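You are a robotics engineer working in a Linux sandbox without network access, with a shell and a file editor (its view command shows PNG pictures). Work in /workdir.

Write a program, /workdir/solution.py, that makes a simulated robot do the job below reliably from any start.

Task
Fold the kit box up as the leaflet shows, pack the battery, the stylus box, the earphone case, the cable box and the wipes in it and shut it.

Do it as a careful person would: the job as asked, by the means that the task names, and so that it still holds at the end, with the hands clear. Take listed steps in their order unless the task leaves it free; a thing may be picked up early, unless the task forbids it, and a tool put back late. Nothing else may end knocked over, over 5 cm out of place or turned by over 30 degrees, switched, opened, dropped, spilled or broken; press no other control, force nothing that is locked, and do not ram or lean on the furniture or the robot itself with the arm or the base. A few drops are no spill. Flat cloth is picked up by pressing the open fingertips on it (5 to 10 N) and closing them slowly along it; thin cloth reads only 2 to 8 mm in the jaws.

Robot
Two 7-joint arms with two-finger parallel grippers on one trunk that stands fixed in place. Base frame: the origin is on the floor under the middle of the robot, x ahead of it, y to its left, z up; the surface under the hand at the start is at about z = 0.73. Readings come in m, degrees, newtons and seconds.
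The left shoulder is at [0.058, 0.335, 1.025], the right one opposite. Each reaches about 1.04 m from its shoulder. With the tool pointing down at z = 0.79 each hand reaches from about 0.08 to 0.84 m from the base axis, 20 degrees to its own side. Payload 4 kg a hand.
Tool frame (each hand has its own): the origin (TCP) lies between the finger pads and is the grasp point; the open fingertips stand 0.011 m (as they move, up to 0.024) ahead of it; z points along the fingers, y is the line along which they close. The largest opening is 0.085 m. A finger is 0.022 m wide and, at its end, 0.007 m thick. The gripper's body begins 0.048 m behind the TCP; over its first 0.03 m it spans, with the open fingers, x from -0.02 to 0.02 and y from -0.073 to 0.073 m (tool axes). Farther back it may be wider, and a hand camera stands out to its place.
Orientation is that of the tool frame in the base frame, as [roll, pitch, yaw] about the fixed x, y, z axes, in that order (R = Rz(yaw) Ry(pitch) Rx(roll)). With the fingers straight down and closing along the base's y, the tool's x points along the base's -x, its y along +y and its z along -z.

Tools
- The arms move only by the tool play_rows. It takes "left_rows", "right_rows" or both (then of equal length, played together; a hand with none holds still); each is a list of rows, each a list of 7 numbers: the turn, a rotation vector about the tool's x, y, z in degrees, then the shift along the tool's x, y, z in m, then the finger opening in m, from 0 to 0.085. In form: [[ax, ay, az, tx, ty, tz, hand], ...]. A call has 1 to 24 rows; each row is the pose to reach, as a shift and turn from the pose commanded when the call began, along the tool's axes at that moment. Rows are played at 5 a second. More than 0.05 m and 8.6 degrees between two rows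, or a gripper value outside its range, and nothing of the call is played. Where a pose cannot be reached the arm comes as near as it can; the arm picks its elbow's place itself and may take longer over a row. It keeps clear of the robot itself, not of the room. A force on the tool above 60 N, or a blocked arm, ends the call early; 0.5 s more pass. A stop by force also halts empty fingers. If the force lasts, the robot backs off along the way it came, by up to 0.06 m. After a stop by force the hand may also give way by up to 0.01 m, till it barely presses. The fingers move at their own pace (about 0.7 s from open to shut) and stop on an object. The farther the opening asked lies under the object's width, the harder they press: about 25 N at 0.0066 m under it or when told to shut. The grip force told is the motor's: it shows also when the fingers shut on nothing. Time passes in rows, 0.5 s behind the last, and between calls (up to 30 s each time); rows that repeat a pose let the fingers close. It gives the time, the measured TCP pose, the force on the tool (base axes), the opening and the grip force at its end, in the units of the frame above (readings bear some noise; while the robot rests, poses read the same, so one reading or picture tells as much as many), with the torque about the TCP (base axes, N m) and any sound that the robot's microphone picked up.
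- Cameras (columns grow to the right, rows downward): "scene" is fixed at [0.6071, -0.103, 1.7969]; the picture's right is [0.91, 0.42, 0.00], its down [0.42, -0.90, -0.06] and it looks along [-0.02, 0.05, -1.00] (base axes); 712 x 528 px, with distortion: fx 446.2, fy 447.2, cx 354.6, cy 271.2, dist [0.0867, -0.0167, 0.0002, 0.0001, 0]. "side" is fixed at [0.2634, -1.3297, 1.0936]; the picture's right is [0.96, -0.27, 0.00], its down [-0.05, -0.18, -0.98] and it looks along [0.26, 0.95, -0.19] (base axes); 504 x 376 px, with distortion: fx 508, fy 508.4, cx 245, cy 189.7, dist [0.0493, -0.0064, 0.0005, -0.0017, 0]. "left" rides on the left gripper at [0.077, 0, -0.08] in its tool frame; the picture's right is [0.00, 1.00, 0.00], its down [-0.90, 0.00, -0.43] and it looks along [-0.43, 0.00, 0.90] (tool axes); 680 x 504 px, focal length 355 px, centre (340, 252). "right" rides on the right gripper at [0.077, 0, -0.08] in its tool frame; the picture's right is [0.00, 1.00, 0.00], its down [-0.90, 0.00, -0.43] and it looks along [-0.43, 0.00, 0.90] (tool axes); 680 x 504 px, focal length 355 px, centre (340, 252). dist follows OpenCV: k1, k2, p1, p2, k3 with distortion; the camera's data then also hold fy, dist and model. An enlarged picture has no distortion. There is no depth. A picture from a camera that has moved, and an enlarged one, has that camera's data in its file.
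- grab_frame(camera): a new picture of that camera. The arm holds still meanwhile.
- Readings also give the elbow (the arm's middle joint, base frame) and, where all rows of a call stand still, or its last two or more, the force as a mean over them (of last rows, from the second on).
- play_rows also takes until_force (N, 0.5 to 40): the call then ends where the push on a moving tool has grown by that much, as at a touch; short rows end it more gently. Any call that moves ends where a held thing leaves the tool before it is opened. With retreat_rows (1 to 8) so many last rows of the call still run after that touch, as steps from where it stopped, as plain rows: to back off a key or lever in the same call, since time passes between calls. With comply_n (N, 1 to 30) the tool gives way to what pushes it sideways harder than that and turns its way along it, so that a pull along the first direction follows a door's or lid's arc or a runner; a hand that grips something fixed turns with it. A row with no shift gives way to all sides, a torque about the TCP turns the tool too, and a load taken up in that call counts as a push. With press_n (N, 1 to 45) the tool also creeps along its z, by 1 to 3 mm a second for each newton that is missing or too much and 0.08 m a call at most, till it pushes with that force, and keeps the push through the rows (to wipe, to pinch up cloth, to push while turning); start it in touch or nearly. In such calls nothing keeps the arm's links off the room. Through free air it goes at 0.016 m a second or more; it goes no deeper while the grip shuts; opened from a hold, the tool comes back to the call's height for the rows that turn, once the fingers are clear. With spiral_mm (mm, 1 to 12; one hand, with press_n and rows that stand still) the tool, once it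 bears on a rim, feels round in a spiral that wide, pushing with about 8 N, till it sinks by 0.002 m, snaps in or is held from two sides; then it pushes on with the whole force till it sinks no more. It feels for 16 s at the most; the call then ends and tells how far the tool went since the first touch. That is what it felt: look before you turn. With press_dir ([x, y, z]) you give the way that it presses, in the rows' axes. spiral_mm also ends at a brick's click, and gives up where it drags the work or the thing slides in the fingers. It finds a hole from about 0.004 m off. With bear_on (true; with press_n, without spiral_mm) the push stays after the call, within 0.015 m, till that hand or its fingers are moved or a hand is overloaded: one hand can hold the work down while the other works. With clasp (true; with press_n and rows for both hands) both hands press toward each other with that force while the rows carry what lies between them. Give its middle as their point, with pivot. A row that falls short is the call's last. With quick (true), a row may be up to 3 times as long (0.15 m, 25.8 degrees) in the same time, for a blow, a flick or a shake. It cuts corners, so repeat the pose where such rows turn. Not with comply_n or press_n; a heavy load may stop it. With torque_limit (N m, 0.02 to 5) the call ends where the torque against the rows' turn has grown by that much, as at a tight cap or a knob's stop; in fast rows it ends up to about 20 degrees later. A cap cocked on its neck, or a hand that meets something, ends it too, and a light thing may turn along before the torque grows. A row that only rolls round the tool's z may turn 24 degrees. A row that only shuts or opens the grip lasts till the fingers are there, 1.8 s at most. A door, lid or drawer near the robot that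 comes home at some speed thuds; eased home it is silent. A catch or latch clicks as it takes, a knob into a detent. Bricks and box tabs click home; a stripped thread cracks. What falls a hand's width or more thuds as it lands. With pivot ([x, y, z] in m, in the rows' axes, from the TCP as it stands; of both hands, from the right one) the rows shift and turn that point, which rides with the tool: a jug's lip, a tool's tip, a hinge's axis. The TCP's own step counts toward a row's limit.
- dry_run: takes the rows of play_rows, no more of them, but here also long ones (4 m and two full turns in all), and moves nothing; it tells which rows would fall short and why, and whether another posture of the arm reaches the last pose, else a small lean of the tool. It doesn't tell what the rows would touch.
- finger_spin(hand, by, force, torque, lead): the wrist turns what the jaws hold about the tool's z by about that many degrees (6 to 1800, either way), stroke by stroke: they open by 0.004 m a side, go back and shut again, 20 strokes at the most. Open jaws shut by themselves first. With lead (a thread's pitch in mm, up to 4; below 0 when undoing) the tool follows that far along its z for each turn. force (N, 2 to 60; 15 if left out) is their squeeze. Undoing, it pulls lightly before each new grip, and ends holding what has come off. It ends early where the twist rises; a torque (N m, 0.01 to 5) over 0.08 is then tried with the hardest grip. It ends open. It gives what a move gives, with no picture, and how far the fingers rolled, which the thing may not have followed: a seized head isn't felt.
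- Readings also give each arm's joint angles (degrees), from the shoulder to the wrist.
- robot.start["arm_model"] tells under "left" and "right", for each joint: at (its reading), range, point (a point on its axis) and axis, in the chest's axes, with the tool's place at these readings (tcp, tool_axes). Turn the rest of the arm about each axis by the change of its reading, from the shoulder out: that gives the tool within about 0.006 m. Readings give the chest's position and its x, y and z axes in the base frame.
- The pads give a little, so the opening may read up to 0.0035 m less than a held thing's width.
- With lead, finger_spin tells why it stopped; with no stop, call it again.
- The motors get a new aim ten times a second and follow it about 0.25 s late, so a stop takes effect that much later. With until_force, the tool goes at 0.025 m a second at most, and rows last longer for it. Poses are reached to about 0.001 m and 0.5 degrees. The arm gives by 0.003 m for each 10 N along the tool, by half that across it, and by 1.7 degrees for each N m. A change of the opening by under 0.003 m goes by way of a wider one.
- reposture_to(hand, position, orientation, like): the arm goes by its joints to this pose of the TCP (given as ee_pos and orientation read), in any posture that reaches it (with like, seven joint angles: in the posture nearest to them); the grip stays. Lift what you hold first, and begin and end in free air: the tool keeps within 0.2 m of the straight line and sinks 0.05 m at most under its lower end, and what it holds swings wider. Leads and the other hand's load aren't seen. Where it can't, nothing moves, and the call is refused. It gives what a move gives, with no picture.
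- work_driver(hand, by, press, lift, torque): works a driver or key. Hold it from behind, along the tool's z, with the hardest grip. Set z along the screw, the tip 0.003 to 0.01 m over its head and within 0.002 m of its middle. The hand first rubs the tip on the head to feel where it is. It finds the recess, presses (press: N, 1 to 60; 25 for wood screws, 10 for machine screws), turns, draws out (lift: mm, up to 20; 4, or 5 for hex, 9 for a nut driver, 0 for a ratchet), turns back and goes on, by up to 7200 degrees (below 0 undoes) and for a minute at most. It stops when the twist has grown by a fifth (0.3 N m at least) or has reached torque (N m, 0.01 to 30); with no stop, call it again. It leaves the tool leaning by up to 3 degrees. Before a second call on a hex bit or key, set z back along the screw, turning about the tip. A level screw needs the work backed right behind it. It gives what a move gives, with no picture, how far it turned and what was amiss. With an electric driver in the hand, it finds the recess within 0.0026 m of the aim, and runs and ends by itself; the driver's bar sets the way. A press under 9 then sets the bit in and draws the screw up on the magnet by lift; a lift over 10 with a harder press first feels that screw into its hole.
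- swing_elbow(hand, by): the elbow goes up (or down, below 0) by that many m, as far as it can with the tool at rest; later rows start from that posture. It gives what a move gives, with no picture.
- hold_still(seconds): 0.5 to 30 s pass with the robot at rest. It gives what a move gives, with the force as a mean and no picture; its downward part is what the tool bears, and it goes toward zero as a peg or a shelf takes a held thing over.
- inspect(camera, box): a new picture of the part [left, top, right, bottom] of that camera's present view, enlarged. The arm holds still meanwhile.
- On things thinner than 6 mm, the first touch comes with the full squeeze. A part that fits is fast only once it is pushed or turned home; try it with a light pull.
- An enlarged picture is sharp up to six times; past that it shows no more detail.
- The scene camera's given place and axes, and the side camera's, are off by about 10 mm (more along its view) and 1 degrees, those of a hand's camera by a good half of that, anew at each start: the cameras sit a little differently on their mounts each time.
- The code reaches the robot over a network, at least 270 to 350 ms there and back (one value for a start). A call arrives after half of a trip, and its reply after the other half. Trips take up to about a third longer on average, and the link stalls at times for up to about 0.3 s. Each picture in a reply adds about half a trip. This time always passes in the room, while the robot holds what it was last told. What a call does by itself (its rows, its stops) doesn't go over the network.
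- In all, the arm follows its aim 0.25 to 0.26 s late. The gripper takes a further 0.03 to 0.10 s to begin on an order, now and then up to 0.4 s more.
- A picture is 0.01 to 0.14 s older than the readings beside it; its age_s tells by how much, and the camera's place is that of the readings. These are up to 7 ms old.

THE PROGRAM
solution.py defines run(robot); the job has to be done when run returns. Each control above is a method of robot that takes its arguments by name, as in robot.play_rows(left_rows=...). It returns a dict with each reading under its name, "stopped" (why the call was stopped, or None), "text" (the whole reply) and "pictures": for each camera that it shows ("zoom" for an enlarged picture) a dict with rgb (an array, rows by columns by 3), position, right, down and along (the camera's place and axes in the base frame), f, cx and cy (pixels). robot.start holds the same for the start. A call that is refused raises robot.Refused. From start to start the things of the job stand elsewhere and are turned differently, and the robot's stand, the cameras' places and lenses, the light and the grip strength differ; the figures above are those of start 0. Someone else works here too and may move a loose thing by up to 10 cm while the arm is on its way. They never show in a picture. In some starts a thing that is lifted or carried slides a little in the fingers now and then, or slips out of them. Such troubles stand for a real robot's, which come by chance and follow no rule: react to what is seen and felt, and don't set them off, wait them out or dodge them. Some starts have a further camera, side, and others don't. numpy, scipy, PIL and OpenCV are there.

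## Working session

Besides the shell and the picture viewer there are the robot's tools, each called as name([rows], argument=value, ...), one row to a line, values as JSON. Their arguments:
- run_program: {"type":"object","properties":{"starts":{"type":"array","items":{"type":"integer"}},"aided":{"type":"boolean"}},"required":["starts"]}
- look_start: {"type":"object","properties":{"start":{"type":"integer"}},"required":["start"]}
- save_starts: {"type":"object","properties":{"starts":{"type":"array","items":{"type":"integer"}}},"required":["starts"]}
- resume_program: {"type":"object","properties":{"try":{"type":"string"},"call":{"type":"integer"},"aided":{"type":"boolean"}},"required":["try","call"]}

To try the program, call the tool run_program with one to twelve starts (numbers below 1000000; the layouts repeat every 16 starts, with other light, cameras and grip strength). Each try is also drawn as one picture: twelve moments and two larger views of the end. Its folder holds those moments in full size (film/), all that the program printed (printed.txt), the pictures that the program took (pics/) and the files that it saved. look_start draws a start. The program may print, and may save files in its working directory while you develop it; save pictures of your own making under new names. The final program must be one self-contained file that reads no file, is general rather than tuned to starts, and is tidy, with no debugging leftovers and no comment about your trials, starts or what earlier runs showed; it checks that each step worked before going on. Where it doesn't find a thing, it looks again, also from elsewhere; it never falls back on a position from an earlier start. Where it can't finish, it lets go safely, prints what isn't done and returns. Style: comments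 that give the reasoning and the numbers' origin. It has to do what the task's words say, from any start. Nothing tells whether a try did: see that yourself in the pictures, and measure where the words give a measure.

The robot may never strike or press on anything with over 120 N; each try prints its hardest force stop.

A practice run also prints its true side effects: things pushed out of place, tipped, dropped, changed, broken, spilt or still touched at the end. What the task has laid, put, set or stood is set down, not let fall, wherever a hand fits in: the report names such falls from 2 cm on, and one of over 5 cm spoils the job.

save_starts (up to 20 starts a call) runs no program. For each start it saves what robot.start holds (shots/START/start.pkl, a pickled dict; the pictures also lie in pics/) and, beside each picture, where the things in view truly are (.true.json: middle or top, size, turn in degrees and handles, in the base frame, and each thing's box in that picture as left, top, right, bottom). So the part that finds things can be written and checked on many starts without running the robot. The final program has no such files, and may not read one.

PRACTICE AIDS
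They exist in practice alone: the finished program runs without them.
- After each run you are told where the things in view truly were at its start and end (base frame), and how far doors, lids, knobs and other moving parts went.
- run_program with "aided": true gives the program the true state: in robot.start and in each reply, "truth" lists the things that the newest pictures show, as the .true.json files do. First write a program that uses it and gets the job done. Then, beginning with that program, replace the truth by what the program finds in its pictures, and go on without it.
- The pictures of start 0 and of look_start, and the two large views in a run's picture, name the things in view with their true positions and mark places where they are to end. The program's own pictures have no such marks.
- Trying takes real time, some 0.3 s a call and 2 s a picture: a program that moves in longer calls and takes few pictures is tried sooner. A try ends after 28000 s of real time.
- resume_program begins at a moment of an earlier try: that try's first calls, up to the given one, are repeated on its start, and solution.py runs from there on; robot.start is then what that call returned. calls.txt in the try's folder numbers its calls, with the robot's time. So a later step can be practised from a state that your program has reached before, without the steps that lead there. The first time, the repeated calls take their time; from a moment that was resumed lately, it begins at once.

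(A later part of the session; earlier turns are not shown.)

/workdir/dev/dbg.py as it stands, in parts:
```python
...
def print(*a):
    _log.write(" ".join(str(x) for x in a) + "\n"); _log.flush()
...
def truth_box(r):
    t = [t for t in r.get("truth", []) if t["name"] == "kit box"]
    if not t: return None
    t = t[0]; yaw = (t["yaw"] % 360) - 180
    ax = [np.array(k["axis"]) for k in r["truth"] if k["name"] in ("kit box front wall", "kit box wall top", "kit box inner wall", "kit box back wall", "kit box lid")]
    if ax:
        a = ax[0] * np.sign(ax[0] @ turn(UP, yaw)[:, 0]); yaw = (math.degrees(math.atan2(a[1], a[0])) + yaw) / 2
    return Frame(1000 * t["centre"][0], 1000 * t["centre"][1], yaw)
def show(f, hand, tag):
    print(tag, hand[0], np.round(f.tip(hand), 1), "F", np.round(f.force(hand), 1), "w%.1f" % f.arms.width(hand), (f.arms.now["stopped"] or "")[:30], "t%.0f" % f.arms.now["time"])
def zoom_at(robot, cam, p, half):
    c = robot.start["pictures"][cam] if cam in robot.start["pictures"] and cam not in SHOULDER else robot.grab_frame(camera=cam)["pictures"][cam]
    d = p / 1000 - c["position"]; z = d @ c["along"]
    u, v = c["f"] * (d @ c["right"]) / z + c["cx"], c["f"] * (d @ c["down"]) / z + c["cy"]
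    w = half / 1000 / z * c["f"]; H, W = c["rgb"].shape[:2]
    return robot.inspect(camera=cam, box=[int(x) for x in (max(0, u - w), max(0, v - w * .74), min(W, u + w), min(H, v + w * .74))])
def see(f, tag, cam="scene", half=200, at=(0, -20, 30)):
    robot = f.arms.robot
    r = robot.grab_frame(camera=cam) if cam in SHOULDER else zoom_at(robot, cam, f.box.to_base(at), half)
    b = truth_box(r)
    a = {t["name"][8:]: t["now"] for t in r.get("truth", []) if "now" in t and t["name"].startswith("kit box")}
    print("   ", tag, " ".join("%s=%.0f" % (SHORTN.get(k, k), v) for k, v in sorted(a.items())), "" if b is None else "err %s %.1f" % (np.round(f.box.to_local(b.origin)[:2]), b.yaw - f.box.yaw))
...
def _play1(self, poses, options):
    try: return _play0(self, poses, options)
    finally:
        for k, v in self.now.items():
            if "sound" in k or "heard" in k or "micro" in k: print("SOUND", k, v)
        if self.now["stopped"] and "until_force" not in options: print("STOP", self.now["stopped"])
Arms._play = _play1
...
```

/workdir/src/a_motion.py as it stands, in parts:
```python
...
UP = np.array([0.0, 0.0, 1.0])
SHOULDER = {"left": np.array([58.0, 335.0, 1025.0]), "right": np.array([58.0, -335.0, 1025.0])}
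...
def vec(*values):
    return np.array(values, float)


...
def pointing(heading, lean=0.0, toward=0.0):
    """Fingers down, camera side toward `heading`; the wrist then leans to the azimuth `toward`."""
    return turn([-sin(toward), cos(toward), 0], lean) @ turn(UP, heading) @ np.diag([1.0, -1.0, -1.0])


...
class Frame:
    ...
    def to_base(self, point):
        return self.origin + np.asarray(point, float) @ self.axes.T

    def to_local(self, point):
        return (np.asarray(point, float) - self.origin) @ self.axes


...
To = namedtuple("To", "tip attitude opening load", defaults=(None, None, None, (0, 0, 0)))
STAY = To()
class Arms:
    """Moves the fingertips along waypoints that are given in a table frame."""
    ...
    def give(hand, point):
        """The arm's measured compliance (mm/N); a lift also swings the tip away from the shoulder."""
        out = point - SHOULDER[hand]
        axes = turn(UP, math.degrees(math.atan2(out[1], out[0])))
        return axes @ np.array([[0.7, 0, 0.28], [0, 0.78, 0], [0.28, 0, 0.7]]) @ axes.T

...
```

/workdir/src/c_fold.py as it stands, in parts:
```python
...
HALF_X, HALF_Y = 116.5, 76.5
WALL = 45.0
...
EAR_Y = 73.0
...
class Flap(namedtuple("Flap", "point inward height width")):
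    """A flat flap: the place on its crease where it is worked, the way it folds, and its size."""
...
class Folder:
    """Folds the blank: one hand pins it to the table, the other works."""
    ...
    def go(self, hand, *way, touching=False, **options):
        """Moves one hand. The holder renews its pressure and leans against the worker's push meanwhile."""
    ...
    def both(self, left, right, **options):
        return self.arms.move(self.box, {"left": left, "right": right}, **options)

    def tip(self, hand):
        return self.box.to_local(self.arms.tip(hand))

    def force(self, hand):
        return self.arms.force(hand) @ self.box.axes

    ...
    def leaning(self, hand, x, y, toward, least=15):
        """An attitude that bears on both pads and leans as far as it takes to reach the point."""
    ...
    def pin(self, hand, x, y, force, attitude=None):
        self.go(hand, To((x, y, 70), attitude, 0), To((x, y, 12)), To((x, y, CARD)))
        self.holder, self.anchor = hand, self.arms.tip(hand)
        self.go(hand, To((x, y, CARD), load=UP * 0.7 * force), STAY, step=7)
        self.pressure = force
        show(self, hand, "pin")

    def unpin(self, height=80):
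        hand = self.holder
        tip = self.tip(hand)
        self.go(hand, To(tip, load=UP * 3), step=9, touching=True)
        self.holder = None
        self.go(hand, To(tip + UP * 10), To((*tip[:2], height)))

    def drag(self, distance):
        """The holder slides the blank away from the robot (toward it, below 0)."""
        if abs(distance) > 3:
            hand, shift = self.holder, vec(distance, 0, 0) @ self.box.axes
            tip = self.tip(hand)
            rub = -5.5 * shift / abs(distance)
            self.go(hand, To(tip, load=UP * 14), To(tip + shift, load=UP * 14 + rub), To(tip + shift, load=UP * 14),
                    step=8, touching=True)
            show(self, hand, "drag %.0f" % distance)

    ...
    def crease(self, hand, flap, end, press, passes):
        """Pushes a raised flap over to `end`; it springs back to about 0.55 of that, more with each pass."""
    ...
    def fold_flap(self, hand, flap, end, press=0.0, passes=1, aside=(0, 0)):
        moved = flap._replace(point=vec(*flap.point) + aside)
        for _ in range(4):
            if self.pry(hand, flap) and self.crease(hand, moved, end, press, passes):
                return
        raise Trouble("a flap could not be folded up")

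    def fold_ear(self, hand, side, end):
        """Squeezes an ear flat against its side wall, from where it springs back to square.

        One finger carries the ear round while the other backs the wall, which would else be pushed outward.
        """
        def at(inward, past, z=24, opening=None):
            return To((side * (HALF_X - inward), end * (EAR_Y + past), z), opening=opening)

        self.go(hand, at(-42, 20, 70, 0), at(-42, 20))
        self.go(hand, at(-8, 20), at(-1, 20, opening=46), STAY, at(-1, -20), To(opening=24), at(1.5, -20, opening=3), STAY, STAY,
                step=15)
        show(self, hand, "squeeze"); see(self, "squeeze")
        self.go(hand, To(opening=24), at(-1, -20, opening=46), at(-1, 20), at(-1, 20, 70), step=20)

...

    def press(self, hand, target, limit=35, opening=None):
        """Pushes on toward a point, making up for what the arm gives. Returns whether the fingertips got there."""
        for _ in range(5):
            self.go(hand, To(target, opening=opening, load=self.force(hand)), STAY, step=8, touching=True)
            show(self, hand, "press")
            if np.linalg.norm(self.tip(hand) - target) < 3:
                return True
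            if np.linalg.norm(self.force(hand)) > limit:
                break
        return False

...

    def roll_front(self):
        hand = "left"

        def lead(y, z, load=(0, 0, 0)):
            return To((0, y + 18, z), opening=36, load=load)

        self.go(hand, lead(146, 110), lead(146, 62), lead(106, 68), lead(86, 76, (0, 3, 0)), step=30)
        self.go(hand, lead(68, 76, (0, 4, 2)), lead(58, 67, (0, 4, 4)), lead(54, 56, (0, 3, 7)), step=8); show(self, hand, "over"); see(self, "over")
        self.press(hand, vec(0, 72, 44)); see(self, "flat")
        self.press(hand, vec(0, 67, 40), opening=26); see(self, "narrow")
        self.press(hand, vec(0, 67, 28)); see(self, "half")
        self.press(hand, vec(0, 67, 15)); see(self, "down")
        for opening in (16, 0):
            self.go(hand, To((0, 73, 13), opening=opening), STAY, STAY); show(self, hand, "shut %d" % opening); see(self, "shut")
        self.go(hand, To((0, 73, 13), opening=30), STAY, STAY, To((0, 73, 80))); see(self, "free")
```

```bash
cd /workdir && dev/last
```

```text
== runs/021_start12
pin l [41.7  1.   2.6] F [ 0.2 -1.7  9.8] w0.0  t27
edge r [-165.7    1.6    0. ] F [-12.2   2.1  -0.5] w0.0  t31
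arc r [-148.7    1.9   35.9] F [-10.8  -2.3   7. ] w0.0  t34
crease r [-97.7   0.7  18.6] F [-8.1 -0.6 12.9] w0.0  t40
    side RBE=-8 RFE=-8 RS=80 err [-1.  0.] 0.2
squeeze r [-118.4   51.6   24.6] F [-2.3  0.7 -0.4] w3.5  t54
    squeeze RBE=-8 RS=112 err [-0. -0.] -1.1
    ear LBE=1 RFE=2 RS=80 err [-0. -0.] -1.1
squeeze r [-120.5  -55.4   23. ] F [-1.9 -1.   0.2] w3.5  t65
    squeeze IW=1 LFE=1 RS=108 err [ 2. -1.] 0.7
    ear IW=1 LFE=1 RBE=1 RS=80 err [ 1. -2.] 1.0
pin l [-37.9  -0.    2.4] F [ 3.  -2.8 10.5] w0.0  t78
drag -35 l [-37.9  -0.    2.2] F [ 1.8  1.4 12.9] w0.0  t80
edge r [159.4  -0.    2.5] F [ 3.9 -0.6  9.3] w0.1  t85
edge r [160.2   0.6   2.5] F [ 4.9 -0.7  9.3] w0.1  t92
edge r [160.4  -0.1   2.5] F [4.9 1.5 9.6] w0.1  t98
edge r [160.3   0.6   2.4] F [ 5.8  0.2 11. ] w0.1  t104
TROUBLE a flap could not be folded up
== runs/021_start3
pin l [41.8 44.4  2.5] F [-0.5 -0.8 15.2] w0.0  t26
edge r [-165.7   43.8    0.7] F [-13.7   2.6   0.9] w0.1  t30
arc r [-149.7   44.2   35.3] F [-8.7 -1.7  5.3] w0.1  t33
crease r [-99.1  45.2  17.6] F [-3.8  0.2 17.6] w0.1  t39
    side RBE=-10 RFE=-10 RS=81 err [-1. -0.] 0.8
squeeze r [-120.1   60.7   25. ] F [-6.2  7.   5. ] w23.3  t56
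    squeeze IW=1 RBE=-10 RFE=12 RS=100 err [ 8. -8.] 6.0
    ear IW=1 LBE=1 RFE=1 RS=81 err [ 9. -8.] 6.3
squeeze r [-117.1  -52.7   23.6] F [-1.3  0.3 -0.1] w2.7  t67
    squeeze IW=1 RBE=-10 RFE=1 RS=94 err [ 9. -8.] 6.3
    ear IW=1 RBE=-10 RS=81 err [10. -8.] 6.8
pin l [-39.3  -0.9   2.4] F [ 0.2 -2.4 11.8] w0.0  t80
drag -35 l [-39.3  -0.9   2.3] F [ 3.2 -0.8 16.3] w0.0  t82
edge r [162.   -0.8   2.7] F [ 7.3 -2.  14.2] w0.0  t88
edge r [161.9   0.3   2.6] F [ 8.3  0.9 14.9] w0.0  t94
edge r [162.6   0.8   2.4] F [ 8.8  0.2 16.6] w0.0  t100
edge r [163.3   1.    2.5] F [ 9.3 -0.6 17. ] w0.0  t106
TROUBLE a flap could not be folded up
== runs/021_start6
pin l [38.4 -1.   2.4] F [-1.2  2.1 14.1] w0.0  t23
edge r [-164.9   -1.3   -0.2] F [-16.7   1.1   7.5] w0.0  t27
arc r [-149.3   -1.1   36.3] F [-8.6 -1.3  3.9] w0.0  t30
crease r [-98.2  -1.8  16.9] F [-8.9  0.3 17.4] w0.0  t36
    side RBE=-13 RFE=-13 RS=82 err [-2. -1.] 0.0
squeeze r [-117.6   51.6   22.5] F [-3.  -2.2  0.6] w2.2  t50
    squeeze LBE=1 RBE=-13 RFE=-2 RS=114 err [ 0. -1.] -1.1
    ear LBE=1 RFE=1 RS=82 err [ 0. -1.] -1.1
squeeze r [-121.2  -62.    23.6] F [-6.  -3.3  4.1] w2.4  t59
    squeeze BW=-3 FW=1 LBE=1 LFE=1 RBE=14 RS=108 err [3. 5.] -4.1
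    ear LBE=1 LFE=1 RBE=2 RS=82 err [5. 6.] -4.0
pin l [-40.5  -0.5   2.3] F [ 0.8 -0.5 16.3] w0.0  t72
drag -10 l [-40.5  -0.5   2.2] F [ 1.9  1.6 15.5] w0.0  t74
edge r [162.1   0.2   2.3] F [ 5.9 -0.2 13.1] w0.0  t78
edge r [172.7  -2.9  -0.2] F [21.7  2.1  4.8] w0.0  t84
arc r [146.1  -1.6  38.8] F [ 7.9 -1.4  6. ] w0.0  t87
crease r [99.5 -1.8 17.6] F [13.7  1.9 11.2] w0.0  t93
    side LBE=-10 LFE=-10 LS=81 RBE=2 RFE=-1 RS=82 err [2. 5.] -4.0
squeeze r [118.5  57.3  25. ] F [3.2 1.6 0.8] w30.1  t111
    squeeze LFE=9 LS=93 RBE=2 RFE=-1 RS=82 err [ 1. -1.] -8.4
    ear LFE=2 LS=81 RBE=2 RFE=-1 RS=82 err [ 1. -1.] -8.9
squeeze r [115.7 -53.6  24.5] F [ 1.2 -0.4  0.4] w1.5  t125
    squeeze LBE=-8 LS=110 RBE=2 RFE=-1 RS=82 err [ 1. -1.] -8.9
    ear LBE=-7 LS=81 RBE=2 RFE=-1 RS=82 err [ 1. -1.] -8.9
pin r [  1.1 -49.6   2.1] F [ 2.7 -0.  21.2] w0.0  t137
edge l [ -0.2 177.2  -0.2] F [ 2.6 20.1  5.5] w0.0  t141
arc l [ -2.8 155.9  39.2] F [-4.1 10.9  8.5] w0.0  t144
crease l [ -1.3 116.   28.5] F [-1.3  3.1  2.4] w0.0  t150
pinch l [ -1.1 129.4  17.4] F [-0.4  1.4  0.7] w5.8  t156
    pinch FW=1 IW=83 LBE=-7 LS=81 RBE=2 RFE=-1 WT=7 err [ 2. -1.] -9.1
up l [-7.9 80.9 68.8] F [-9.   8.3  1. ] w6.3  t159
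    up BW=1 FW=87 IW=4 LBE=-10 LS=67 RBE=2 RFE=1 WT=1 err [ 2. -1.] -9.2
over l [-3.2 70.2 52.5] F [-1.9  1.5  2.7] w37.1  t166
    over FW=68 IW=98 LBE=-10 LS=71 RBE=2 RFE=-3 WT=11 err [ 2. -1.] -9.5
press l [-0.3 75.3 47.4] F [-4.1  5.7 11.6] w37.4  t167
press l [ 0.7 73.6 46.2] F [-5.   9.2 15.7] w38.5  t169
    flat FW=58 IW=107 LBE=-10 LS=71 RBE=2 RFE=-3 WT=12 err [ 2. -1.] -9.5
press l [ 1.7 62.6 35.8] F [0.  1.9 5.4] w26.6  t170
press l [ 0.5 65.8 39.1] F [2.2 1.6 2.8] w26.5  t172
    narrow FW=44 IW=126 LBE=-10 LS=71 RFE=-3 RS=52 WT=10 err [ 2. -1.] -9.5
press l [-0.4 68.1 28.5] F [2.  1.8 4.4] w26.7  t174
    half FW=39 IW=144 LBE=-10 LS=71 RFE=-3 RS=52 WT=10 err [ 2. -1.] -9.5
press l [-0.4 67.1 16.2] F [-0.5  0.9  6.7] w27.4  t175
    down FW=29 IW=155 LBE=-10 LS=71 RFE=-3 RS=52 WT=15 err [ 2. -1.] -9.5
shut 16 l [-0.1 71.6 15.4] F [ 0.1 -0.8  5.2] w16.0  t177
    shut FW=25 IW=155 LBE=-10 LS=71 RFE=-3 RS=52 WT=16 err [ 2. -1.] -9.5
shut 0 l [-0.2 72.1 13.9] F [1.6 0.1 2.1] w0.0  t179
    shut FW=27 IW=155 LBE=-10 LS=71 RFE=-3 RS=52 WT=9 err [ 2. -1.] -9.5
    free FW=14 IW=91 LBE=-10 LS=71 RBE=2 RFE=-3 WT=4 err [ 2. -1.] -9.5
```

```bash
cd /workdir && python3 - <<'E'
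p='src/c_fold.py'; s=open(p).read()
a=s.index('    def drag'); b=s.index('    def pry')
s=s[:a]+s[b:]
a=s.index('    def fold_ear'); b=s.index('    def press(')
s=s[:a]+'''    def fold_ear(self, hand, side, end, shift=0.0):
        """Squeezes an ear flat against its side wall, from where it springs back to square.

        The push starts low and far out on the ear, or the wall would give instead of the ear's crease. Then one
        finger carries the ear round while the other backs the wall. With the wall in the jaws, the blank
        can be slid away from the robot by `shift`.
        """
        low = 21 if end > 0 else 14

        def at(inward, past, z=low, opening=None):
            return To((side * (HALF_X - inward), end * (EAR_Y + past), z), opening=opening)

        self.go(hand, at(-40, 42, 70, 0), at(-40, 42))
        self.go(hand, at(-14, 42), at(2, 38), at(14, 29, 21), at(0, 24, 22, 48), STAY, at(0, -20, 24), To(opening=24),
                at(1.5, -20, 24, 3), STAY, STAY, step=15)
        show(self, hand, "squeeze"); see(self, "squeeze")
        if abs(shift) > 3:
            self.unpin()
            self.go(hand, To(self.tip(hand) + vec(shift, 0, 0) @ self.box.axes), STAY, step=15, touching=True)
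            self.box.origin[0] += shift
        self.go(hand, To(opening=24), at(0, -20, 24, 48), at(0, 24, 24), at(0, 24, 70), step=20)

    def near_side_spot(self):
        """Where along the near side to pry, and how much table lies in front of its edge there.

        The fingertips need 18 mm of table; short of that the middle is best, or else farther from the shoulder.
        """
        def margin(y):
            return self.box.to_base((-HALF_X - WALL, y, 0))[0] - self.table_edge

        def cost(y):
            span = np.linalg.norm((self.box.to_base((-175, y, 0)) - SHOULDER["right"])[:2])
            return 20 * max(0, 18 - margin(y)) + 2 * max(0, 262 - span) + abs(y)

        y = min(range(-45, 46, 5), key=cost)
        return y, margin(y)

    def raise_sides(self):
        """The side that has room to be pried goes first; the blank is then slid to make room for the other."""
        first = -1 if self.near_side_spot()[1] > 15 else 1
        for side in (first, -first):
            x, y = -40 * side, self.near_side_spot()[0] if side < 0 else 0
            attitude = self.leaning("left", x, y, 90)
            self.both([To((x, y + 60, 100), attitude, 0)], [To((175 * side, -40, 100), pointing(90), 0)])
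            self.pin("left", x, y, 22, attitude)
            self.fold_flap("right", Flap((side * HALF_X, y), (-side, 0), WALL, 2 * HALF_Y), 148, press=13, passes=3)
            see(self, "side")
            self.pressure = 20
            self.fold_ear("right", side, 1)
            see(self, "ear")
            if side != first:
                shift = 0
            elif side < 0:
                shift = min(0, self.table_edge + 165 - self.box.origin[0])
            else:
                shift = max(0, 26 - self.near_side_spot()[1])
            self.fold_ear("right", side, -1, shift)
            see(self, "ear")
            if self.holder:
                self.unpin()
            self.both([To((x, 150, 100)), To((0, 170, 100), pointing(0))], [To((110 * side, -130, 100)), To((0, -130, 100))])
            self.measure()
        self.pin("right", 0, -50, 22, pointing(90, 22, -90))

'''+s[b:]
open(p,'w').write(s)
E
cat >> dev/dbg.py <<'E'
def _measure(self):
    r = zoom_at(self.arms.robot, "scene", self.box.to_base((0, -20, 30)), 200); b = truth_box(r)
    if b is None: print("no truth"); return
    print("    measure: err %s %.1f" % (np.round(self.box.to_local(b.origin)[:2]), b.yaw - self.box.yaw))
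    self.box.origin, self.box.yaw = b.origin, b.yaw
Folder.measure = _measure
def resume(robot, edge, holder=None, pressure=20):
    arms = Arms(robot); r = robot.grab_frame(camera="scene"); f = Folder(arms, truth_box(r), edge)
    for h in SHOULDER:
        F = arms.force(h)
        if np.linalg.norm(F) > 3: arms.aim[h] = (arms.aim[h][0] - arms.give(h, arms.tip(h)) @ F, arms.aim[h][1])
    if holder: f.holder, f.anchor, f.pressure = holder, arms.tip(holder), pressure
    return f
E
dev/mk e6
```

```text
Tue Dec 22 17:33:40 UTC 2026
```

run_program(starts=[13,3,12], aided=true)

```text
start 13: the program ran to its end; ended at 190 s after 92 calls; force stops 0; side effects: kit box is still touched; picture: runs/022_start13/film.png
truly, at the start (base frame, m): kit box middle [0.491, -0.204, 0.731], turned 177.0 degrees; battery middle [0.401, 0.024, 0.739], turned -94.0 degrees; kit box inside top [0.491, -0.206, 0.733], turned 177.0 degrees; stylus box middle [0.466, 0.118, 0.738], turned -75.0 degrees; earphone case middle [0.586, 0.058, 0.739], turned 178.0 degrees; cable box middle [0.67, 0.16, 0.739], turned 68.0 degrees; wipes middle [0.655, 0.033, 0.738], turned -154.0 degrees; castor body middle [0.574, 0.268, 0.757], turned -90.0 degrees; grey castor wheel middle [0.433, 0.208, 0.739], turned -90.0 degrees; body rest middle [0.58, 0.268, 0.745], turned -90.0 degrees; grey castor wheel middle [0.433, 0.292, 0.739], turned -90.0 degrees; castor stem middle [0.433, 0.365, 0.758], turned -90.0 degrees; brake disc middle [0.417, 0.408, 0.752], turned -90.0 degrees; kit box back wall middle [0.485, -0.303, 0.731], turned to -0.0 degrees (shut 90.0, open 0.0); castor axle middle [0.451, 0.446, 0.771], turned -90.0 degrees; kit box right back ear middle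 [0.347, -0.294, 0.731], turned to 0.0 degrees (shut 90.0, open 0.0)
truly, at the end (base frame, m): kit box middle [0.537, -0.196, 0.731], turned 176.0 degrees; battery middle [0.401, 0.024, 0.739], turned -94.0 degrees; kit box inside top [0.537, -0.197, 0.733], turned 176.0 degrees; stylus box middle [0.466, 0.118, 0.738], turned -75.0 degrees; earphone case middle [0.586, 0.058, 0.739], turned 178.0 degrees; cable box middle [0.67, 0.16, 0.739], turned 68.0 degrees; wipes middle [0.655, 0.033, 0.738], turned -154.0 degrees; kit box back wall middle [0.53, -0.295, 0.732], turned to 0.5 degrees (shut 90.0, open 0.0); kit box inner wall middle [0.543, -0.11, 0.784], turned to 72.1 degrees (shut 90.0, open 0.0); kit box wall top middle [0.545, -0.091, 0.771], turned to 27.4 degrees (shut 90.0, open 0.0); kit box front wall middle [0.544, -0.106, 0.749], turned to 52.2 degrees (shut 90.0, open 0.0); kit box left back ear middle [0.627, -0.27, 0.757], turned to 101.1 degrees (shut 90.0, open 0.0); kit box right back ear middle [0.438, -0.262, 0.757], turned to 91.4 degrees (shut 90.0, open 0.0); kit box left front ear middle [0.633, -0.129, 0.758], turned to 88.8 degrees (shut 90.0, open 0.0); kit box right front ear middle [0.451, -0.116, 0.758], turned to 88.8 degrees (shut 90.0, open 0.0); kit box lid middle [0.524, -0.389, 0.732], turned to -0.5 degrees (shut 90.0, open 0.0)
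truly, parts that move: kit box back wall turns from 90 (shut) to 0 (open) degrees: -0 at the start, -0.1 to 3.7 on the way, 0.5 at the end; kit box right back ear turns from 90 (shut) to 0 (open) degrees: 0 at the start, -27.4 to 172 on the way, 91.4 at the end; kit box right side turns from 90 (shut) to 0 (open) degrees: 0 at the start, 0 to 146.7 on the way, 78.9 at the end; kit box right lid wing turns from 90 (shut) to 0 (open) degrees: 0 at the start, 0 to 0.2 on the way, 0.2 at the end; kit box front wall turns from 90 (shut) to 0 (open) degrees: -0 at the start, -0.1 to 90.9 on the way, 52.2 at the end; kit box left side turns from 90 (shut) to 0 (open) degrees: 0 at the start, 0 to 146 on the way, 87.4 at the end; kit box wall top turns from 90 (shut) to 0 (open) degrees: -0 at the start, -0 to 54.1 on the way, 27.4 at the end; kit box left back ear turns from 90 (shut) to 0 (open) degrees: 0 at the start, -25.2 to 172 on the way, 101.1 at the end

start 3: the program ran to its end; ended at 195 s after 87 calls; force stops 1, the hardest at 62 N; side effects: kit box is still touched; kit box front is still touched; kit box roll is still touched; kit box inner is still touched; picture: runs/022_start3/film.png
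truly, at the start (base frame, m): kit box middle [0.402, -0.209, 0.731], turned -166.0 degrees; battery middle [0.549, 0.173, 0.739], turned -103.0 degrees; kit box inside top [0.403, -0.211, 0.733], turned -166.0 degrees; stylus box middle [0.253, 0.014, 0.738], turned -166.0 degrees; earphone case middle [0.331, 0.02, 0.739], turned 11.0 degrees; cable box middle [0.418, 0.169, 0.739], turned -90.0 degrees; wipes middle [0.529, 0.039, 0.738], turned 27.0 degrees; castor body middle [0.424, 0.268, 0.757], turned -90.0 degrees; body rest middle [0.43, 0.268, 0.745], turned -90.0 degrees; kit box left back ear middle [0.561, -0.271, 0.731], turned to 0.0 degrees (shut 90.0, open 0.0); kit box left side middle [0.537, -0.175, 0.731], turned to 0.0 degrees (shut 90.0, open 0.0); kit box back wall middle [0.426, -0.306, 0.731], turned to -0.0 degrees (shut 90.0, open 0.0); leaflet middle [0.715, -0.159, 0.863], turned -93.0 degrees; kit box left lid wing middle [0.575, -0.368, 0.731], turned to 0.0 degrees (shut 90.0, open 0.0); kit box lid middle [0.449, -0.397, 0.731], turned to 0.0 degrees (shut 90.0, open 0.0); kit box left front ear middle [0.512, -0.077, 0.731], turned to -0.0 degrees (shut 90.0, open 0.0)
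truly, at the end (base frame, m): kit box middle [0.355, -0.204, 0.739], turned -163.0 degrees; battery middle [0.549, 0.173, 0.739], turned -103.0 degrees; kit box inside top [0.356, -0.206, 0.74], turned -163.0 degrees; stylus box middle [0.253, 0.014, 0.738], turned -166.0 degrees; earphone case middle [0.331, 0.02, 0.739], turned 11.0 degrees; cable box middle [0.418, 0.169, 0.739], turned -90.0 degrees; wipes middle [0.529, 0.039, 0.738], turned 27.0 degrees; kit box inner wall middle [0.336, -0.142, 0.793], turned to 100.7 degrees (shut 90.0, open 0.0); kit box wall top middle [0.329, -0.121, 0.793], turned to 11.1 degrees (shut 90.0, open 0.0); kit box front wall middle [0.331, -0.126, 0.768], turned to 71.1 degrees (shut 90.0, open 0.0); kit box back wall middle [0.384, -0.299, 0.732], turned to 5.4 degrees (shut 90.0, open 0.0); kit box right back ear middle [0.286, -0.299, 0.757], turned to 101.6 degrees (shut 90.0, open 0.0); kit box left front ear middle [0.421, -0.111, 0.771], turned to 91.0 degrees (shut 90.0, open 0.0); kit box right front ear middle [0.248, -0.164, 0.771], turned to 91.8 degrees (shut 90.0, open 0.0); kit box left back ear middle [0.466, -0.247, 0.757], turned to 93.8 degrees (shut 90.0, open 0.0); kit box right side middle [0.242, -0.241, 0.761], turned to 84.1 degrees (shut 90.0, open 0.0)
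truly, parts that move: kit box left back ear turns from 90 (shut) to 0 (open) degrees: 0 at the start, -30.4 to 172 on the way, 93.8 at the end; kit box left side turns from 90 (shut) to 0 (open) degrees: 0 at the start, 0 to 148 on the way, 80.6 at the end; kit box back wall turns from 90 (shut) to 0 (open) degrees: -0 at the start, -0.2 to 6.4 on the way, 5.4 at the end; kit box left lid wing turns from 90 (shut) to 0 (open) degrees: 0 at the start, 0 to 0.3 on the way, 0.3 at the end; kit box lid turns from 90 (shut) to 0 (open) degrees: 0 at the start, -0.3 to 0.2 on the way, -0.3 at the end; kit box left front ear turns from 90 (shut) to 0 (open) degrees: -0 at the start, -30.5 to 172 on the way, 91 at the end; kit box right side turns from 90 (shut) to 0 (open) degrees: 0 at the start, 0 to 145.2 on the way, 84.1 at the end; kit box front wall turns from 90 (shut) to 0 (open) degrees: -0 at the start, -0.1 to 91.4 on the way, 71.1 at the end

start 12: the program ran to its end; ended at 201 s after 90 calls; force stops 0; side effects: kit box is still touched; picture: runs/022_start12/film.png
truly, at the start (base frame, m): kit box middle [0.6, -0.242, 0.731], turned -177.0 degrees; battery middle [0.477, -0.01, 0.739], turned -114.0 degrees; kit box inside top [0.6, -0.243, 0.733], turned -177.0 degrees; stylus box middle [0.503, 0.081, 0.738], turned 108.0 degrees; earphone case middle [0.752, -0.057, 0.739], turned -101.0 degrees; cable box middle [0.63, 0.084, 0.739], turned 135.0 degrees; wipes middle [0.746, 0.072, 0.738], turned 4.0 degrees; grey castor wheel middle [0.483, 0.158, 0.739], turned -90.0 degrees; castor body middle [0.624, 0.218, 0.757], turned -90.0 degrees; grey castor wheel middle [0.483, 0.242, 0.739], turned -90.0 degrees; body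 rest middle [0.63, 0.218, 0.745], turned -90.0 degrees; castor stem middle [0.483, 0.315, 0.758], turned -90.0 degrees; kit box right side middle [0.461, -0.249, 0.731], turned to 0.0 degrees (shut 90.0, open 0.0); kit box right back ear middle [0.467, -0.348, 0.731], turned to 0.0 degrees (shut 90.0, open 0.0); brake disc middle [0.467, 0.358, 0.752], turned -90.0 degrees; kit box right front ear middle [0.456, -0.147, 0.731], turned to -0.0 degrees (shut 90.0, open 0.0)
truly, at the end (base frame, m): kit box middle [0.559, -0.238, 0.731], turned -177.0 degrees; battery middle [0.477, -0.01, 0.739], turned -114.0 degrees; kit box inside top [0.559, -0.239, 0.733], turned -177.0 degrees; stylus box middle [0.503, 0.081, 0.738], turned 108.0 degrees; earphone case middle [0.752, -0.057, 0.739], turned -101.0 degrees; cable box middle [0.63, 0.084, 0.739], turned 135.0 degrees; wipes middle [0.746, 0.072, 0.738], turned 4.0 degrees; kit box back wall middle [0.565, -0.337, 0.732], turned to 0.4 degrees (shut 90.0, open 0.0); kit box inner wall middle [0.554, -0.152, 0.784], turned to 71.4 degrees (shut 90.0, open 0.0); kit box wall top middle [0.553, -0.133, 0.771], turned to 28.4 degrees (shut 90.0, open 0.0); kit box front wall middle [0.554, -0.147, 0.749], turned to 52.2 degrees (shut 90.0, open 0.0); kit box right back ear middle [0.468, -0.311, 0.757], turned to 101.0 degrees (shut 90.0, open 0.0); kit box left back ear middle [0.657, -0.303, 0.757], turned to 96.5 degrees (shut 90.0, open 0.0); kit box right front ear middle [0.463, -0.169, 0.758], turned to 88.6 degrees (shut 90.0, open 0.0); kit box left front ear middle [0.646, -0.159, 0.758], turned to 88.6 degrees (shut 90.0, open 0.0); kit box right side middle [0.439, -0.244, 0.754], turned to 81.2 degrees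 (shut 90.0, open 0.0)
truly, parts that move: kit box right side turns from 90 (shut) to 0 (open) degrees: 0 at the start, 0 to 145.8 on the way, 81.2 at the end; kit box right back ear turns from 90 (shut) to 0 (open) degrees: 0 at the start, -25.1 to 172 on the way, 101 at the end; kit box right front ear turns from 90 (shut) to 0 (open) degrees: -0 at the start, -25.2 to 172 on the way, 88.6 at the end; kit box front wall turns from 90 (shut) to 0 (open) degrees: -0 at the start, -0.1 to 90.7 on the way, 52.2 at the end; kit box wall top turns from 90 (shut) to 0 (open) degrees: -0 at the start, -0 to 56.9 on the way, 28.4 at the end; kit box inner wall turns from 90 (shut) to 0 (open) degrees: 0 at the start, -5.4 to 123.8 on the way, 71.4 at the end; kit box left front ear turns from 90 (shut) to 0 (open) degrees: -0 at the start, -23.9 to 172 on the way, 88.6 at the end; kit box left side turns from 90 (shut) to 0 (open) degrees: 0 at the start, 0 to 145.6 on the way, 78.2 at the end
```

```bash
cd /workdir && dev/last
```

```text
== runs/022_start12
pin l [41.2  1.   2.7] F [ 1.3 -3.1 10.7] w0.0  t25
edge r [-165.9    0.5   -0.1] F [-14.1   0.6   2. ] w0.0  t30
arc r [-147.2    0.7   37.4] F [-8.4 -1.8  5.4] w0.0  t33
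crease r [-97.2   0.4  18.3] F [-9.5 -0.6 13.5] w0.0  t40
    side RBE=-10 RFE=-10 RS=81 err [-1.  0.] -0.1
squeeze r [-115.8   53.    22.5] F [-2.3 -0.6 -7.8] w7.1  t54
    squeeze RFE=172 RS=90 err [-1.  1.] -0.1
    ear RFE=95 RS=78 err [-1.  1.] -0.1
squeeze r [-115.4  -51.    22.5] F [-2.8  0.3 -0.8] w7.7  t65
    squeeze RBE=172 RFE=95 RS=91 err [-1.  1.] -0.1
    ear RBE=101 RS=79 err [-2.  6.] 0.7
    measure: err [-2.  6.] 0.7
pin l [-38.6  -1.5   2.7] F [ 0.7 -2.5 12.6] w0.0  t86
edge r [164.5  -1.8  -0. ] F [15.7  0.2  2.5] w0.0  t90
arc r [147.4  -1.8  37.7] F [ 7.9 -2.6  6.1] w0.0  t93
crease r [96.5  0.5 19.4] F [13.4  2.1  9.6] w0.0  t100
    side LBE=-11 LFE=-11 LS=82 RBE=101 RFE=95 RS=79 err [ 1. -0.] -0.5
squeeze r [116.   53.7  23. ] F [ 2.5  0.3 -0.4] w7.2  t119
    squeeze LFE=172 LS=91 RBE=101 RFE=95 RS=79 err [ 1. -0.] -0.5
    ear LFE=96 LS=79 RBE=101 RFE=95 RS=79 err [ 1. -0.] -0.5
squeeze r [115.5 -51.9  22.7] F [ 1.6  1.3 -3.5] w7.7  t131
    squeeze LBE=172 LFE=95 LS=90 RBE=101 RFE=95 RS=79 err [ 1. -0.] -0.5
    ear LBE=97 LS=78 RBE=101 RFE=95 RS=79 err [ 1. -0.] -0.5
    measure: err [ 1. -0.] -0.5
pin r [ -0.5 -48.3   2.2] F [ 1.1  0.6 15.3] w0.0  t147
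edge l [  0.7 175.8  -0.3] F [-4.1 19.2  7.8] w0.0  t152
arc l [  0.8 154.   40.8] F [2.1 8.8 6.8] w0.0  t155
crease l [  2.3 120.7  28. ] F [0.7 8.4 3.3] w0.0  t161
pinch l [  2.3 129.9  17.4] F [-0.1  3.   1.5] w3.4  t167
    pinch FW=4 IW=71 LBE=97 LFE=95 RBE=101 RFE=95 RS=79 WT=14 err [1. 3.] -0.3
up l [ 1.7 77.5 66.8] F [ 3.8  5.1 -3.5] w3.4  t171
    up BW=1 FW=89 IW=-5 LBE=97 LFE=95 RBE=101 RFE=95 RS=79 WT=6 err [1. 3.] -0.3
over l [ 1.2 71.1 53.8] F [1.1 0.6 4.2] w35.8  t177
    over FW=87 IW=72 LBE=97 LFE=96 RBE=101 RFE=95 RS=79 WT=21 err [1. 2.] -0.3
press l [ 1.2 68.9 50.2] F [ 1.1 -1.7 10.3] w36.1  t179
press l [ 0.9 69.4 48.5] F [ 3.5 -4.1 13.1] w36.9  t180
press l [-0.7 74.7 37.2] F [ 3.3 -4.   6.3] w36.9  t182
press l [-1.4 73.8 41.3] F [ 1.2 -1.   3.8] w36.3  t183
press l [-0.5 72.7 42.5] F [-0.9  0.6  3.5] w36.3  t184
    flat FW=85 IW=96 LBE=97 LFE=89 RBE=101 RFE=89 RS=83 WT=20 err [-0.  3.] -0.3
press l [-0.5 67.7 40.9] F [0.1 1.  5.3] w26.9  t186
    narrow FW=89 IW=99 LBE=97 LFE=89 RBE=101 RFE=90 RS=82 WT=19 err [-0.  3.] -0.3
press l [ 0.5 66.3 35.5] F [-2.6  4.3 14.7] w27.6  t188
press l [ 1.3 66.1 30.8] F [-1.7  2.5 17.2] w28.2  t190
press l [ 1.2 66.3 25.8] F [ 1.1  0.7 13.5] w27.7  t191
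    half FW=91 IW=112 LBE=97 LFE=91 RBE=101 RFE=91 RS=85 WT=28 err [-0.  3.] -0.3
press l [-0.2 66.7 13.1] F [ 1.2 -2.9 11.5] w27.7  t193
    down FW=90 IW=117 LBE=97 LFE=90 RBE=101 RFE=90 RS=86 WT=35 err [-0.  3.] -0.3
shut 16 l [-3.3 71.   6.4] F [ 0.2 -5.7 -6.1] w18.3  t195
    shut BW=1 FW=90 IW=124 LBE=96 LFE=90 RBE=101 RFE=90 RS=87 WT=43 err [-0.  2.] 0.0
shut 0 l [-3.  75.6  6.1] F [-3.3  0.9 -5.9] w9.4  t197
    shut BW=1 FW=91 IW=122 LBE=96 LFE=90 RBE=101 RFE=90 RS=88 WT=57 err [-0.  2.] 0.0
    free FW=52 IW=71 LBE=96 LFE=89 RBE=101 RFE=89 RS=81 WT=28 err [-0.  2.] 0.0
== runs/022_start13
pin l [-40.6   1.5   2.5] F [ 0.6  1.4 16.4] w0.0  t25
edge r [166.1   0.1   0. ] F [17.1  2.7  4.9] w0.0  t29
arc r [144.9   0.1  39. ] F [ 7.7 -2.1  6. ] w0.0  t32
crease r [97.7  0.3 18.4] F [11.2  0.3 12.6] w0.0  t38
    side LBE=-11 LFE=-11 LS=82 err [ 2. -0.] 0.0
squeeze r [116.2  53.7  23.4] F [ 1.6 -0.3 -0.3] w7.1  t52
    squeeze LFE=172 LS=90 err [ 2. -0.] 0.0
    ear LFE=93 LS=79 err [ 2. -0.] 0.0
squeeze r [115.5 -52.7  23.9] F [ 1.2  0.9 -0.3] w7.7  t63
    squeeze LBE=172 LFE=93 LS=90 err [ 2. -0.] 0.0
    ear LBE=102 LS=81 err [2. 5.] 0.0
    measure: err [2. 5.] 0.0
pin l [42.2  0.4  2.2] F [ 2.8 -3.3 12. ] w0.0  t83
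edge r [-165.9    0.7   -0.1] F [-14.5   0.8   1.7] w0.0  t88
arc r [-148.2    0.3   36.9] F [-9.9  0.2  6.9] w0.0  t91
crease r [-96.8   1.   18. ] F [-7.9  1.9 15.4] w0.0  t97
    side LBE=101 LFE=92 LS=81 RBE=-11 RFE=-11 RS=81 err [-1.  0.] 0.0
squeeze r [-115.3   52.9   22.5] F [-1.6 -0.3  0.4] w7.6  t110
    squeeze LBE=101 LFE=92 LS=81 RFE=172 RS=90 err [-1.  0.] -0.5
    ear LBE=101 LFE=92 LS=81 RFE=93 RS=79 err [-1.  0.] -0.5
squeeze r [-115.8  -51.9   24.6] F [-2.5 -0.2 -1. ] w7.4  t121
    squeeze LBE=101 LFE=92 LS=81 RBE=172 RFE=92 RS=90 err [-1.  0.] -0.5
    ear LBE=101 LFE=92 LS=81 RBE=92 RS=79 err [-1.  0.] -0.5
    measure: err [-1.  0.] -0.5
pin r [  0.6 -48.2   2.3] F [ 1.6 -0.7 18.7] w0.0  t135
edge l [  0.1 177.   -0.2] F [-0.4 16.6  5.2] w0.0  t139
arc l [  0.5 154.5  39.9] F [ 0.2 11.4  8.9] w0.0  t142
crease l [  1.2 119.7  27.4] F [-0.1  8.9  3.1] w0.0  t149
pinch l [  1.8 129.3  15.5] F [0.  1.4 1.4] w3.2  t154
    pinch FW=5 IW=72 LBE=101 LFE=92 LS=81 RBE=92 RFE=92 WT=13 err [-0.  2.] 0.0
up l [ 1.8 75.8 65.7] F [ 4.1  4.6 -3.2] w3.2  t158
    up BW=2 FW=90 IW=-6 LBE=101 LFE=92 LS=81 RBE=92 RFE=92 WT=5 err [-0.  2.] 0.0
over l [-0.6 69.6 52.8] F [0.2 0.5 4.2] w35.9  t164
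    over FW=91 IW=73 LBE=101 LFE=93 LS=81 RBE=92 RFE=93 WT=19 err [-1.  2.] 0.5
press l [-0.6 69.9 48.7] F [-0.5 -0.6  9.2] w37.0  t166
press l [-0.6 71.1 45.3] F [-1.5 -1.6 11.7] w37.0  t167
    flat FW=90 IW=90 LBE=101 LFE=92 LS=81 RBE=92 RFE=92 WT=18 err [-1.  2.] 0.5
press l [-0.3 66.6 41.7] F [-3.1 -2.8 13.7] w27.2  t168
    narrow FW=90 IW=98 LBE=101 LFE=90 LS=82 RBE=92 RFE=90 WT=19 err [-1.  2.] 0.5
STOP stopped in row 1 (left hand): the held thing left the tool; the commanded pose is now the measured one
press l [-0.4 66.3 41.8] F [0.3 1.4 4.5] w25.8 stopped in row 1 (left hand):  t170
press l [-0.2 65.6 38. ] F [-4.1  3.  16.1] w29.3  t172
press l [ 0.  65.3 34.5] F [-6.6  3.5 23.4] w30.7  t173
press l [-0.2 65.2 28.3] F [-5.1  1.1 22.7] w32.5  t175
    half FW=91 IW=114 LBE=101 LFE=91 LS=85 RBE=92 RFE=91 WT=30 err [-0.  2.] 0.0
press l [ 0.2 63.9  9.3] F [-0.1 -6.8 14.5] w40.6  t177
press l [ 0.2 66.4 10.1] F [ 3.2 -9.1  6.8] w35.3  t178
STOP stopped in row 2 (left hand): the held thing left the tool; the commanded pose is now the measured one
press l [-1.7 72.4  5.6] F [-1.3  0.   2.5] w27.6 stopped in row 2 (left hand):  t180
press l [-1.6 71.3 11.3] F [-1.7  4.4 -2. ] w28.3  t181
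press l [-1.2 70.6 14.4] F [-4.7  9.  -2. ] w29.0  t183
    down BW=4 FW=88 IW=111 LBE=101 LFE=89 RBE=92 RFE=89 WT=38 err [-0.  8.] 0.0
shut 16 l [-1.2 75.8 11.6] F [-0.8  3.3 -1.3] w19.7  t185
    shut BW=2 FW=90 IW=124 LBE=101 LFE=90 RBE=92 RFE=90 WT=40 err [-0.  8.] -0.3
shut 0 l [-1.2 79.6  9.7] F [-3.3  7.5 -1.3] w11.8  t187
    shut BW=2 FW=91 IW=123 LBE=101 LFE=90 RBE=92 RFE=90 WT=54 err [-1.  7.] -0.3
    free FW=52 IW=72 LBE=101 LFE=89 RBE=91 RFE=89 WT=27 err [-1.  7.] -0.3
== runs/022_start3
pin l [43.4  0.2  2.2] F [ 1.2  1.5 14.4] w0.0  t27
edge r [-165.7   -0.1    0.5] F [-13.5   3.6  -0.3] w0.0  t32
arc r [-150.7    0.4   33.7] F [-10.5  -1.    5.7] w0.0  t35
crease r [-99.   -0.2  17.2] F [-3.8  0.  17.1] w0.0  t41
    side RBE=-11 RFE=-11 RS=81 err [-1. -1.] 0.8
squeeze r [-116.1   53.3   23.5] F [-3.  -0.8  0.4] w7.3  t55
    squeeze RFE=172 RS=90 err [-1. -1.] 0.8
    ear RFE=93 RS=79 err [-1. -1.] 0.8
squeeze r [-114.8  -52.6   23.4] F [ 2.5  1.3 -0.3] w7.8  t66
    squeeze RBE=172 RFE=93 RS=89 err [-1. -1.] 0.8
    ear LBE=1 LFE=1 RBE=102 RS=80 err [-8.  6.] 3.3
    measure: err [-8.  6.] 3.3
pin l [-41.   -0.1   2.4] F [ 0.2  1.2 18. ] w0.0  t88
edge r [165.9  -0.5  -0.3] F [14.4 -0.2  8.9] w0.1  t92
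arc r [145.4  -0.6  38.2] F [ 8.2 -0.5  6. ] w0.1  t95
crease r [96.4  0.  16.9] F [10.7 -0.3 18.2] w0.1  t101
    side LBE=-18 LFE=-18 LS=83 RBE=102 RFE=93 RS=80 err [ 1. -1.] -0.1
squeeze r [115.6  52.   23.4] F [ 1.   0.4 -1.4] w7.7  t117
    squeeze LFE=172 LS=89 RBE=102 RFE=93 RS=80 err [ 1. -1.] -0.1
    ear LFE=97 LS=80 RBE=102 RFE=93 RS=80 err [ 1. -1.] -0.1
squeeze r [114.7 -53.1  22.5] F [ 3.2 -0.3 -4.2] w7.8  t129
    squeeze LBE=172 LFE=97 LS=91 RBE=102 RFE=93 RS=80 err [ 1. -0.] -0.4
    ear LBE=94 LS=81 RBE=102 RFE=93 RS=80 err [ 1. -0.] -0.4
    measure: err [ 1. -0.] -0.4
pin r [ -0.6 -50.3   2.1] F [ 3.9 -0.2 25.9] w0.0  t145
edge l [ -0.7 175.8  -0.2] F [ 0.6 16.   7. ] w0.0  t149
arc l [ -0.7 152.4  40.1] F [-0.2 10.   9.4] w0.0  t152
crease l [ -1.2 116.8  26.5] F [0.6 6.5 2.3] w0.0  t158
pinch l [ -0.1 129.7  16.4] F [-0.3  2.9  1.3] w3.2  t164
    pinch FW=3 IW=82 LBE=94 LFE=96 RBE=102 RFE=93 RS=80 WT=6 err [0. 2.] 0.0
up l [-0.2 76.1 66.6] F [ 0.4  4.6 -2.3] w3.2  t168
    up BW=1 FW=91 LBE=94 LFE=96 RBE=102 RFE=96 RS=80 WT=-1 err [1. 2.] 0.0
over l [ 0.1 71.7 52.7] F [-0.2  0.2  4.9] w36.2  t175
    over FW=89 IW=85 LBE=94 LFE=96 RBE=102 RFE=93 RS=80 WT=10 err [1. 2.] 0.0
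press l [ 0.  69.6 47.1] F [ 1.  -0.5  8.1] w36.7  t177
press l [ 0.1 72.4 43. ] F [ 0.2 -0.6  6.6] w36.4  t178
    flat FW=90 IW=103 LBE=94 LFE=93 RBE=102 RFE=91 RS=81 WT=11 err [1. 2.] 0.0
press l [ 0.2 66.2 40.8] F [ 0.7 -1.1  7.8] w27.8  t180
    narrow FW=90 IW=107 LBE=94 LFE=92 RBE=102 RFE=91 RS=82 WT=12 err [1. 1.] 0.0
press l [ 0.1 65.6 35. ] F [ 0.3  1.  20.8] w29.1  t183
press l [ 0.1 64.8 31.1] F [-0.8  0.7 24.2] w31.9  t184
press l [ 0.1 66.1 25.9] F [-0.3 -2.9 19.5] w31.6  t186
    half FW=90 IW=118 LBE=94 LFE=90 RBE=102 RFE=90 RS=86 WT=31 err [1. 2.] 0.0
STOP stopped in row 3 (left hand): the held thing left the tool; the commanded pose is now the measured one
press l [ 0.1 67.6 13.3] F [ 0.7 -0.6  1. ] w41.7 stopped in row 3 (left hand):  t188
    down FW=83 IW=111 LBE=94 LFE=89 RBE=102 RFE=89 RS=86 WT=12 err [0. 5.] 0.0
shut 16 l [ 0.3 67.6 13.3] F [ -0.2 -10.9  -4.8] w40.7  t190
    shut FW=82 IW=112 LBE=94 LFE=89 RBE=102 RFE=89 RS=87 WT=12 err [0. 5.] 0.0
shut 0 l [-0.2 68.1 13.2] F [-0.2 -6.9  0. ] w40.7  t192
    shut FW=82 IW=112 LBE=94 LFE=89 RBE=102 RFE=89 RS=87 WT=11 err [0. 5.] 0.0
STOP stopped in row 5 (right hand): the force on the tool passed its limit at 62 N (the readings are from after the stop); the commanded pose is now the measured one
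    free BW=6 FW=71 IW=101 LBE=94 LFE=91 RBE=102 RFE=92 RS=84 WT=11 err [ 1. -1.] 0.0
```

```bash
cd /workdir && sed -n 62,72p runs/022_start12/calls.txt && python3 - <<'E'
p='src/c_fold.py'; s=open(p).read()
a=s.index('    def roll_front')
s=s[:a]+'''    def roll_front(self):
        hand, x = "left", 55

        def lead(y, z, opening=36, load=(0, 0, 0)):
            return To((x, y + opening / 2, z), opening=opening, load=load)

        self.go(hand, lead(146, 110), lead(146, 62), lead(106, 68), lead(86, 76, load=(0, 3, 0)), step=30)
        self.go(hand, lead(68, 76, load=(0, 4, 2)), lead(58, 67, load=(0, 4, 4)), lead(53, 55, load=(0, 2, 6)),
                lead(52, 43, load=(0, 0, 11)), STAY, step=8)
        show(self, hand, "over"); see(self, "over")
        self.go(hand, lead(48, 40, 31, (0, 0, 10)), lead(48, 33, 31, (0, 0, 14)), STAY, step=5)
        show(self, hand, "half"); see(self, "half")
        self.go(hand, lead(56, 28, 23, (0, 0, 12)), STAY, lead(63, 23, 16, (0, 0, 7)), STAY, step=5)
        show(self, hand, "most"); see(self, "most")
        self.go(hand, lead(70, 20, 7), STAY, STAY, step=5)
        show(self, hand, "shut"); see(self, "shut")
        self.unpin()
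        y = self.tip(hand)[1] - 2
        top = vec(-65, y, 46)
        self.go("right", To(top + UP * 30), To(top + UP * 6))
        for force in (10, 20, 30, 40, 50):
            self.go("right", To(top, load=UP * force), STAY, STAY, step=4)
            show(self, "right", "top"); show(self, hand, "   "); see(self, "top"); print(self.arms.now["text"][-200:] if "click" in self.arms.now["text"] else "")
        self.go("right", To(top + UP * 6), To(top + UP * 30), step=10)
        see(self, "off")
        self.go(hand, To(opening=30), STAY, STAY); see(self, "free")
'''
open(p,'w').write(s)
p='dev/dbg.py'; s=open(p).read()
s=s.replace('''            if "sound" in k or "heard" in k or "micro" in k: print("SOUND", k, v)''','''            if "sound" in k or "heard" in k or "micro" in k: print("SOUND", k, v)
        if "click" in self.now["text"]: print("CLICK", [l for l in self.now["text"].splitlines() if "click" in l], [k for k in self.now if "click" in str(self.now[k]) + k])''')
open(p,'w').write(s)
E
cat > dev/e8.py <<'E'
def job(robot):
    f = resume(robot, 399, "right", 22); f.arms.opening["left"] = 44
    f.arms.wanted = {"left": f.box.axes @ pointing(0), "right": f.box.axes @ pointing(90, 22, -90)}
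    f.roll_front()
E
dev/mk e8
```

```text
62 164.8 s play_rows
63 167.0 s play_rows
64 167.4 s inspect
65 170.6 s play_rows
66 170.9 s inspect
67 172.6 s play_rows
68 175.0 s play_rows
69 177.3 s play_rows
70 177.6 s inspect
71 179.2 s play_rows
72 180.5 s play_rows
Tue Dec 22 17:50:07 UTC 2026
```

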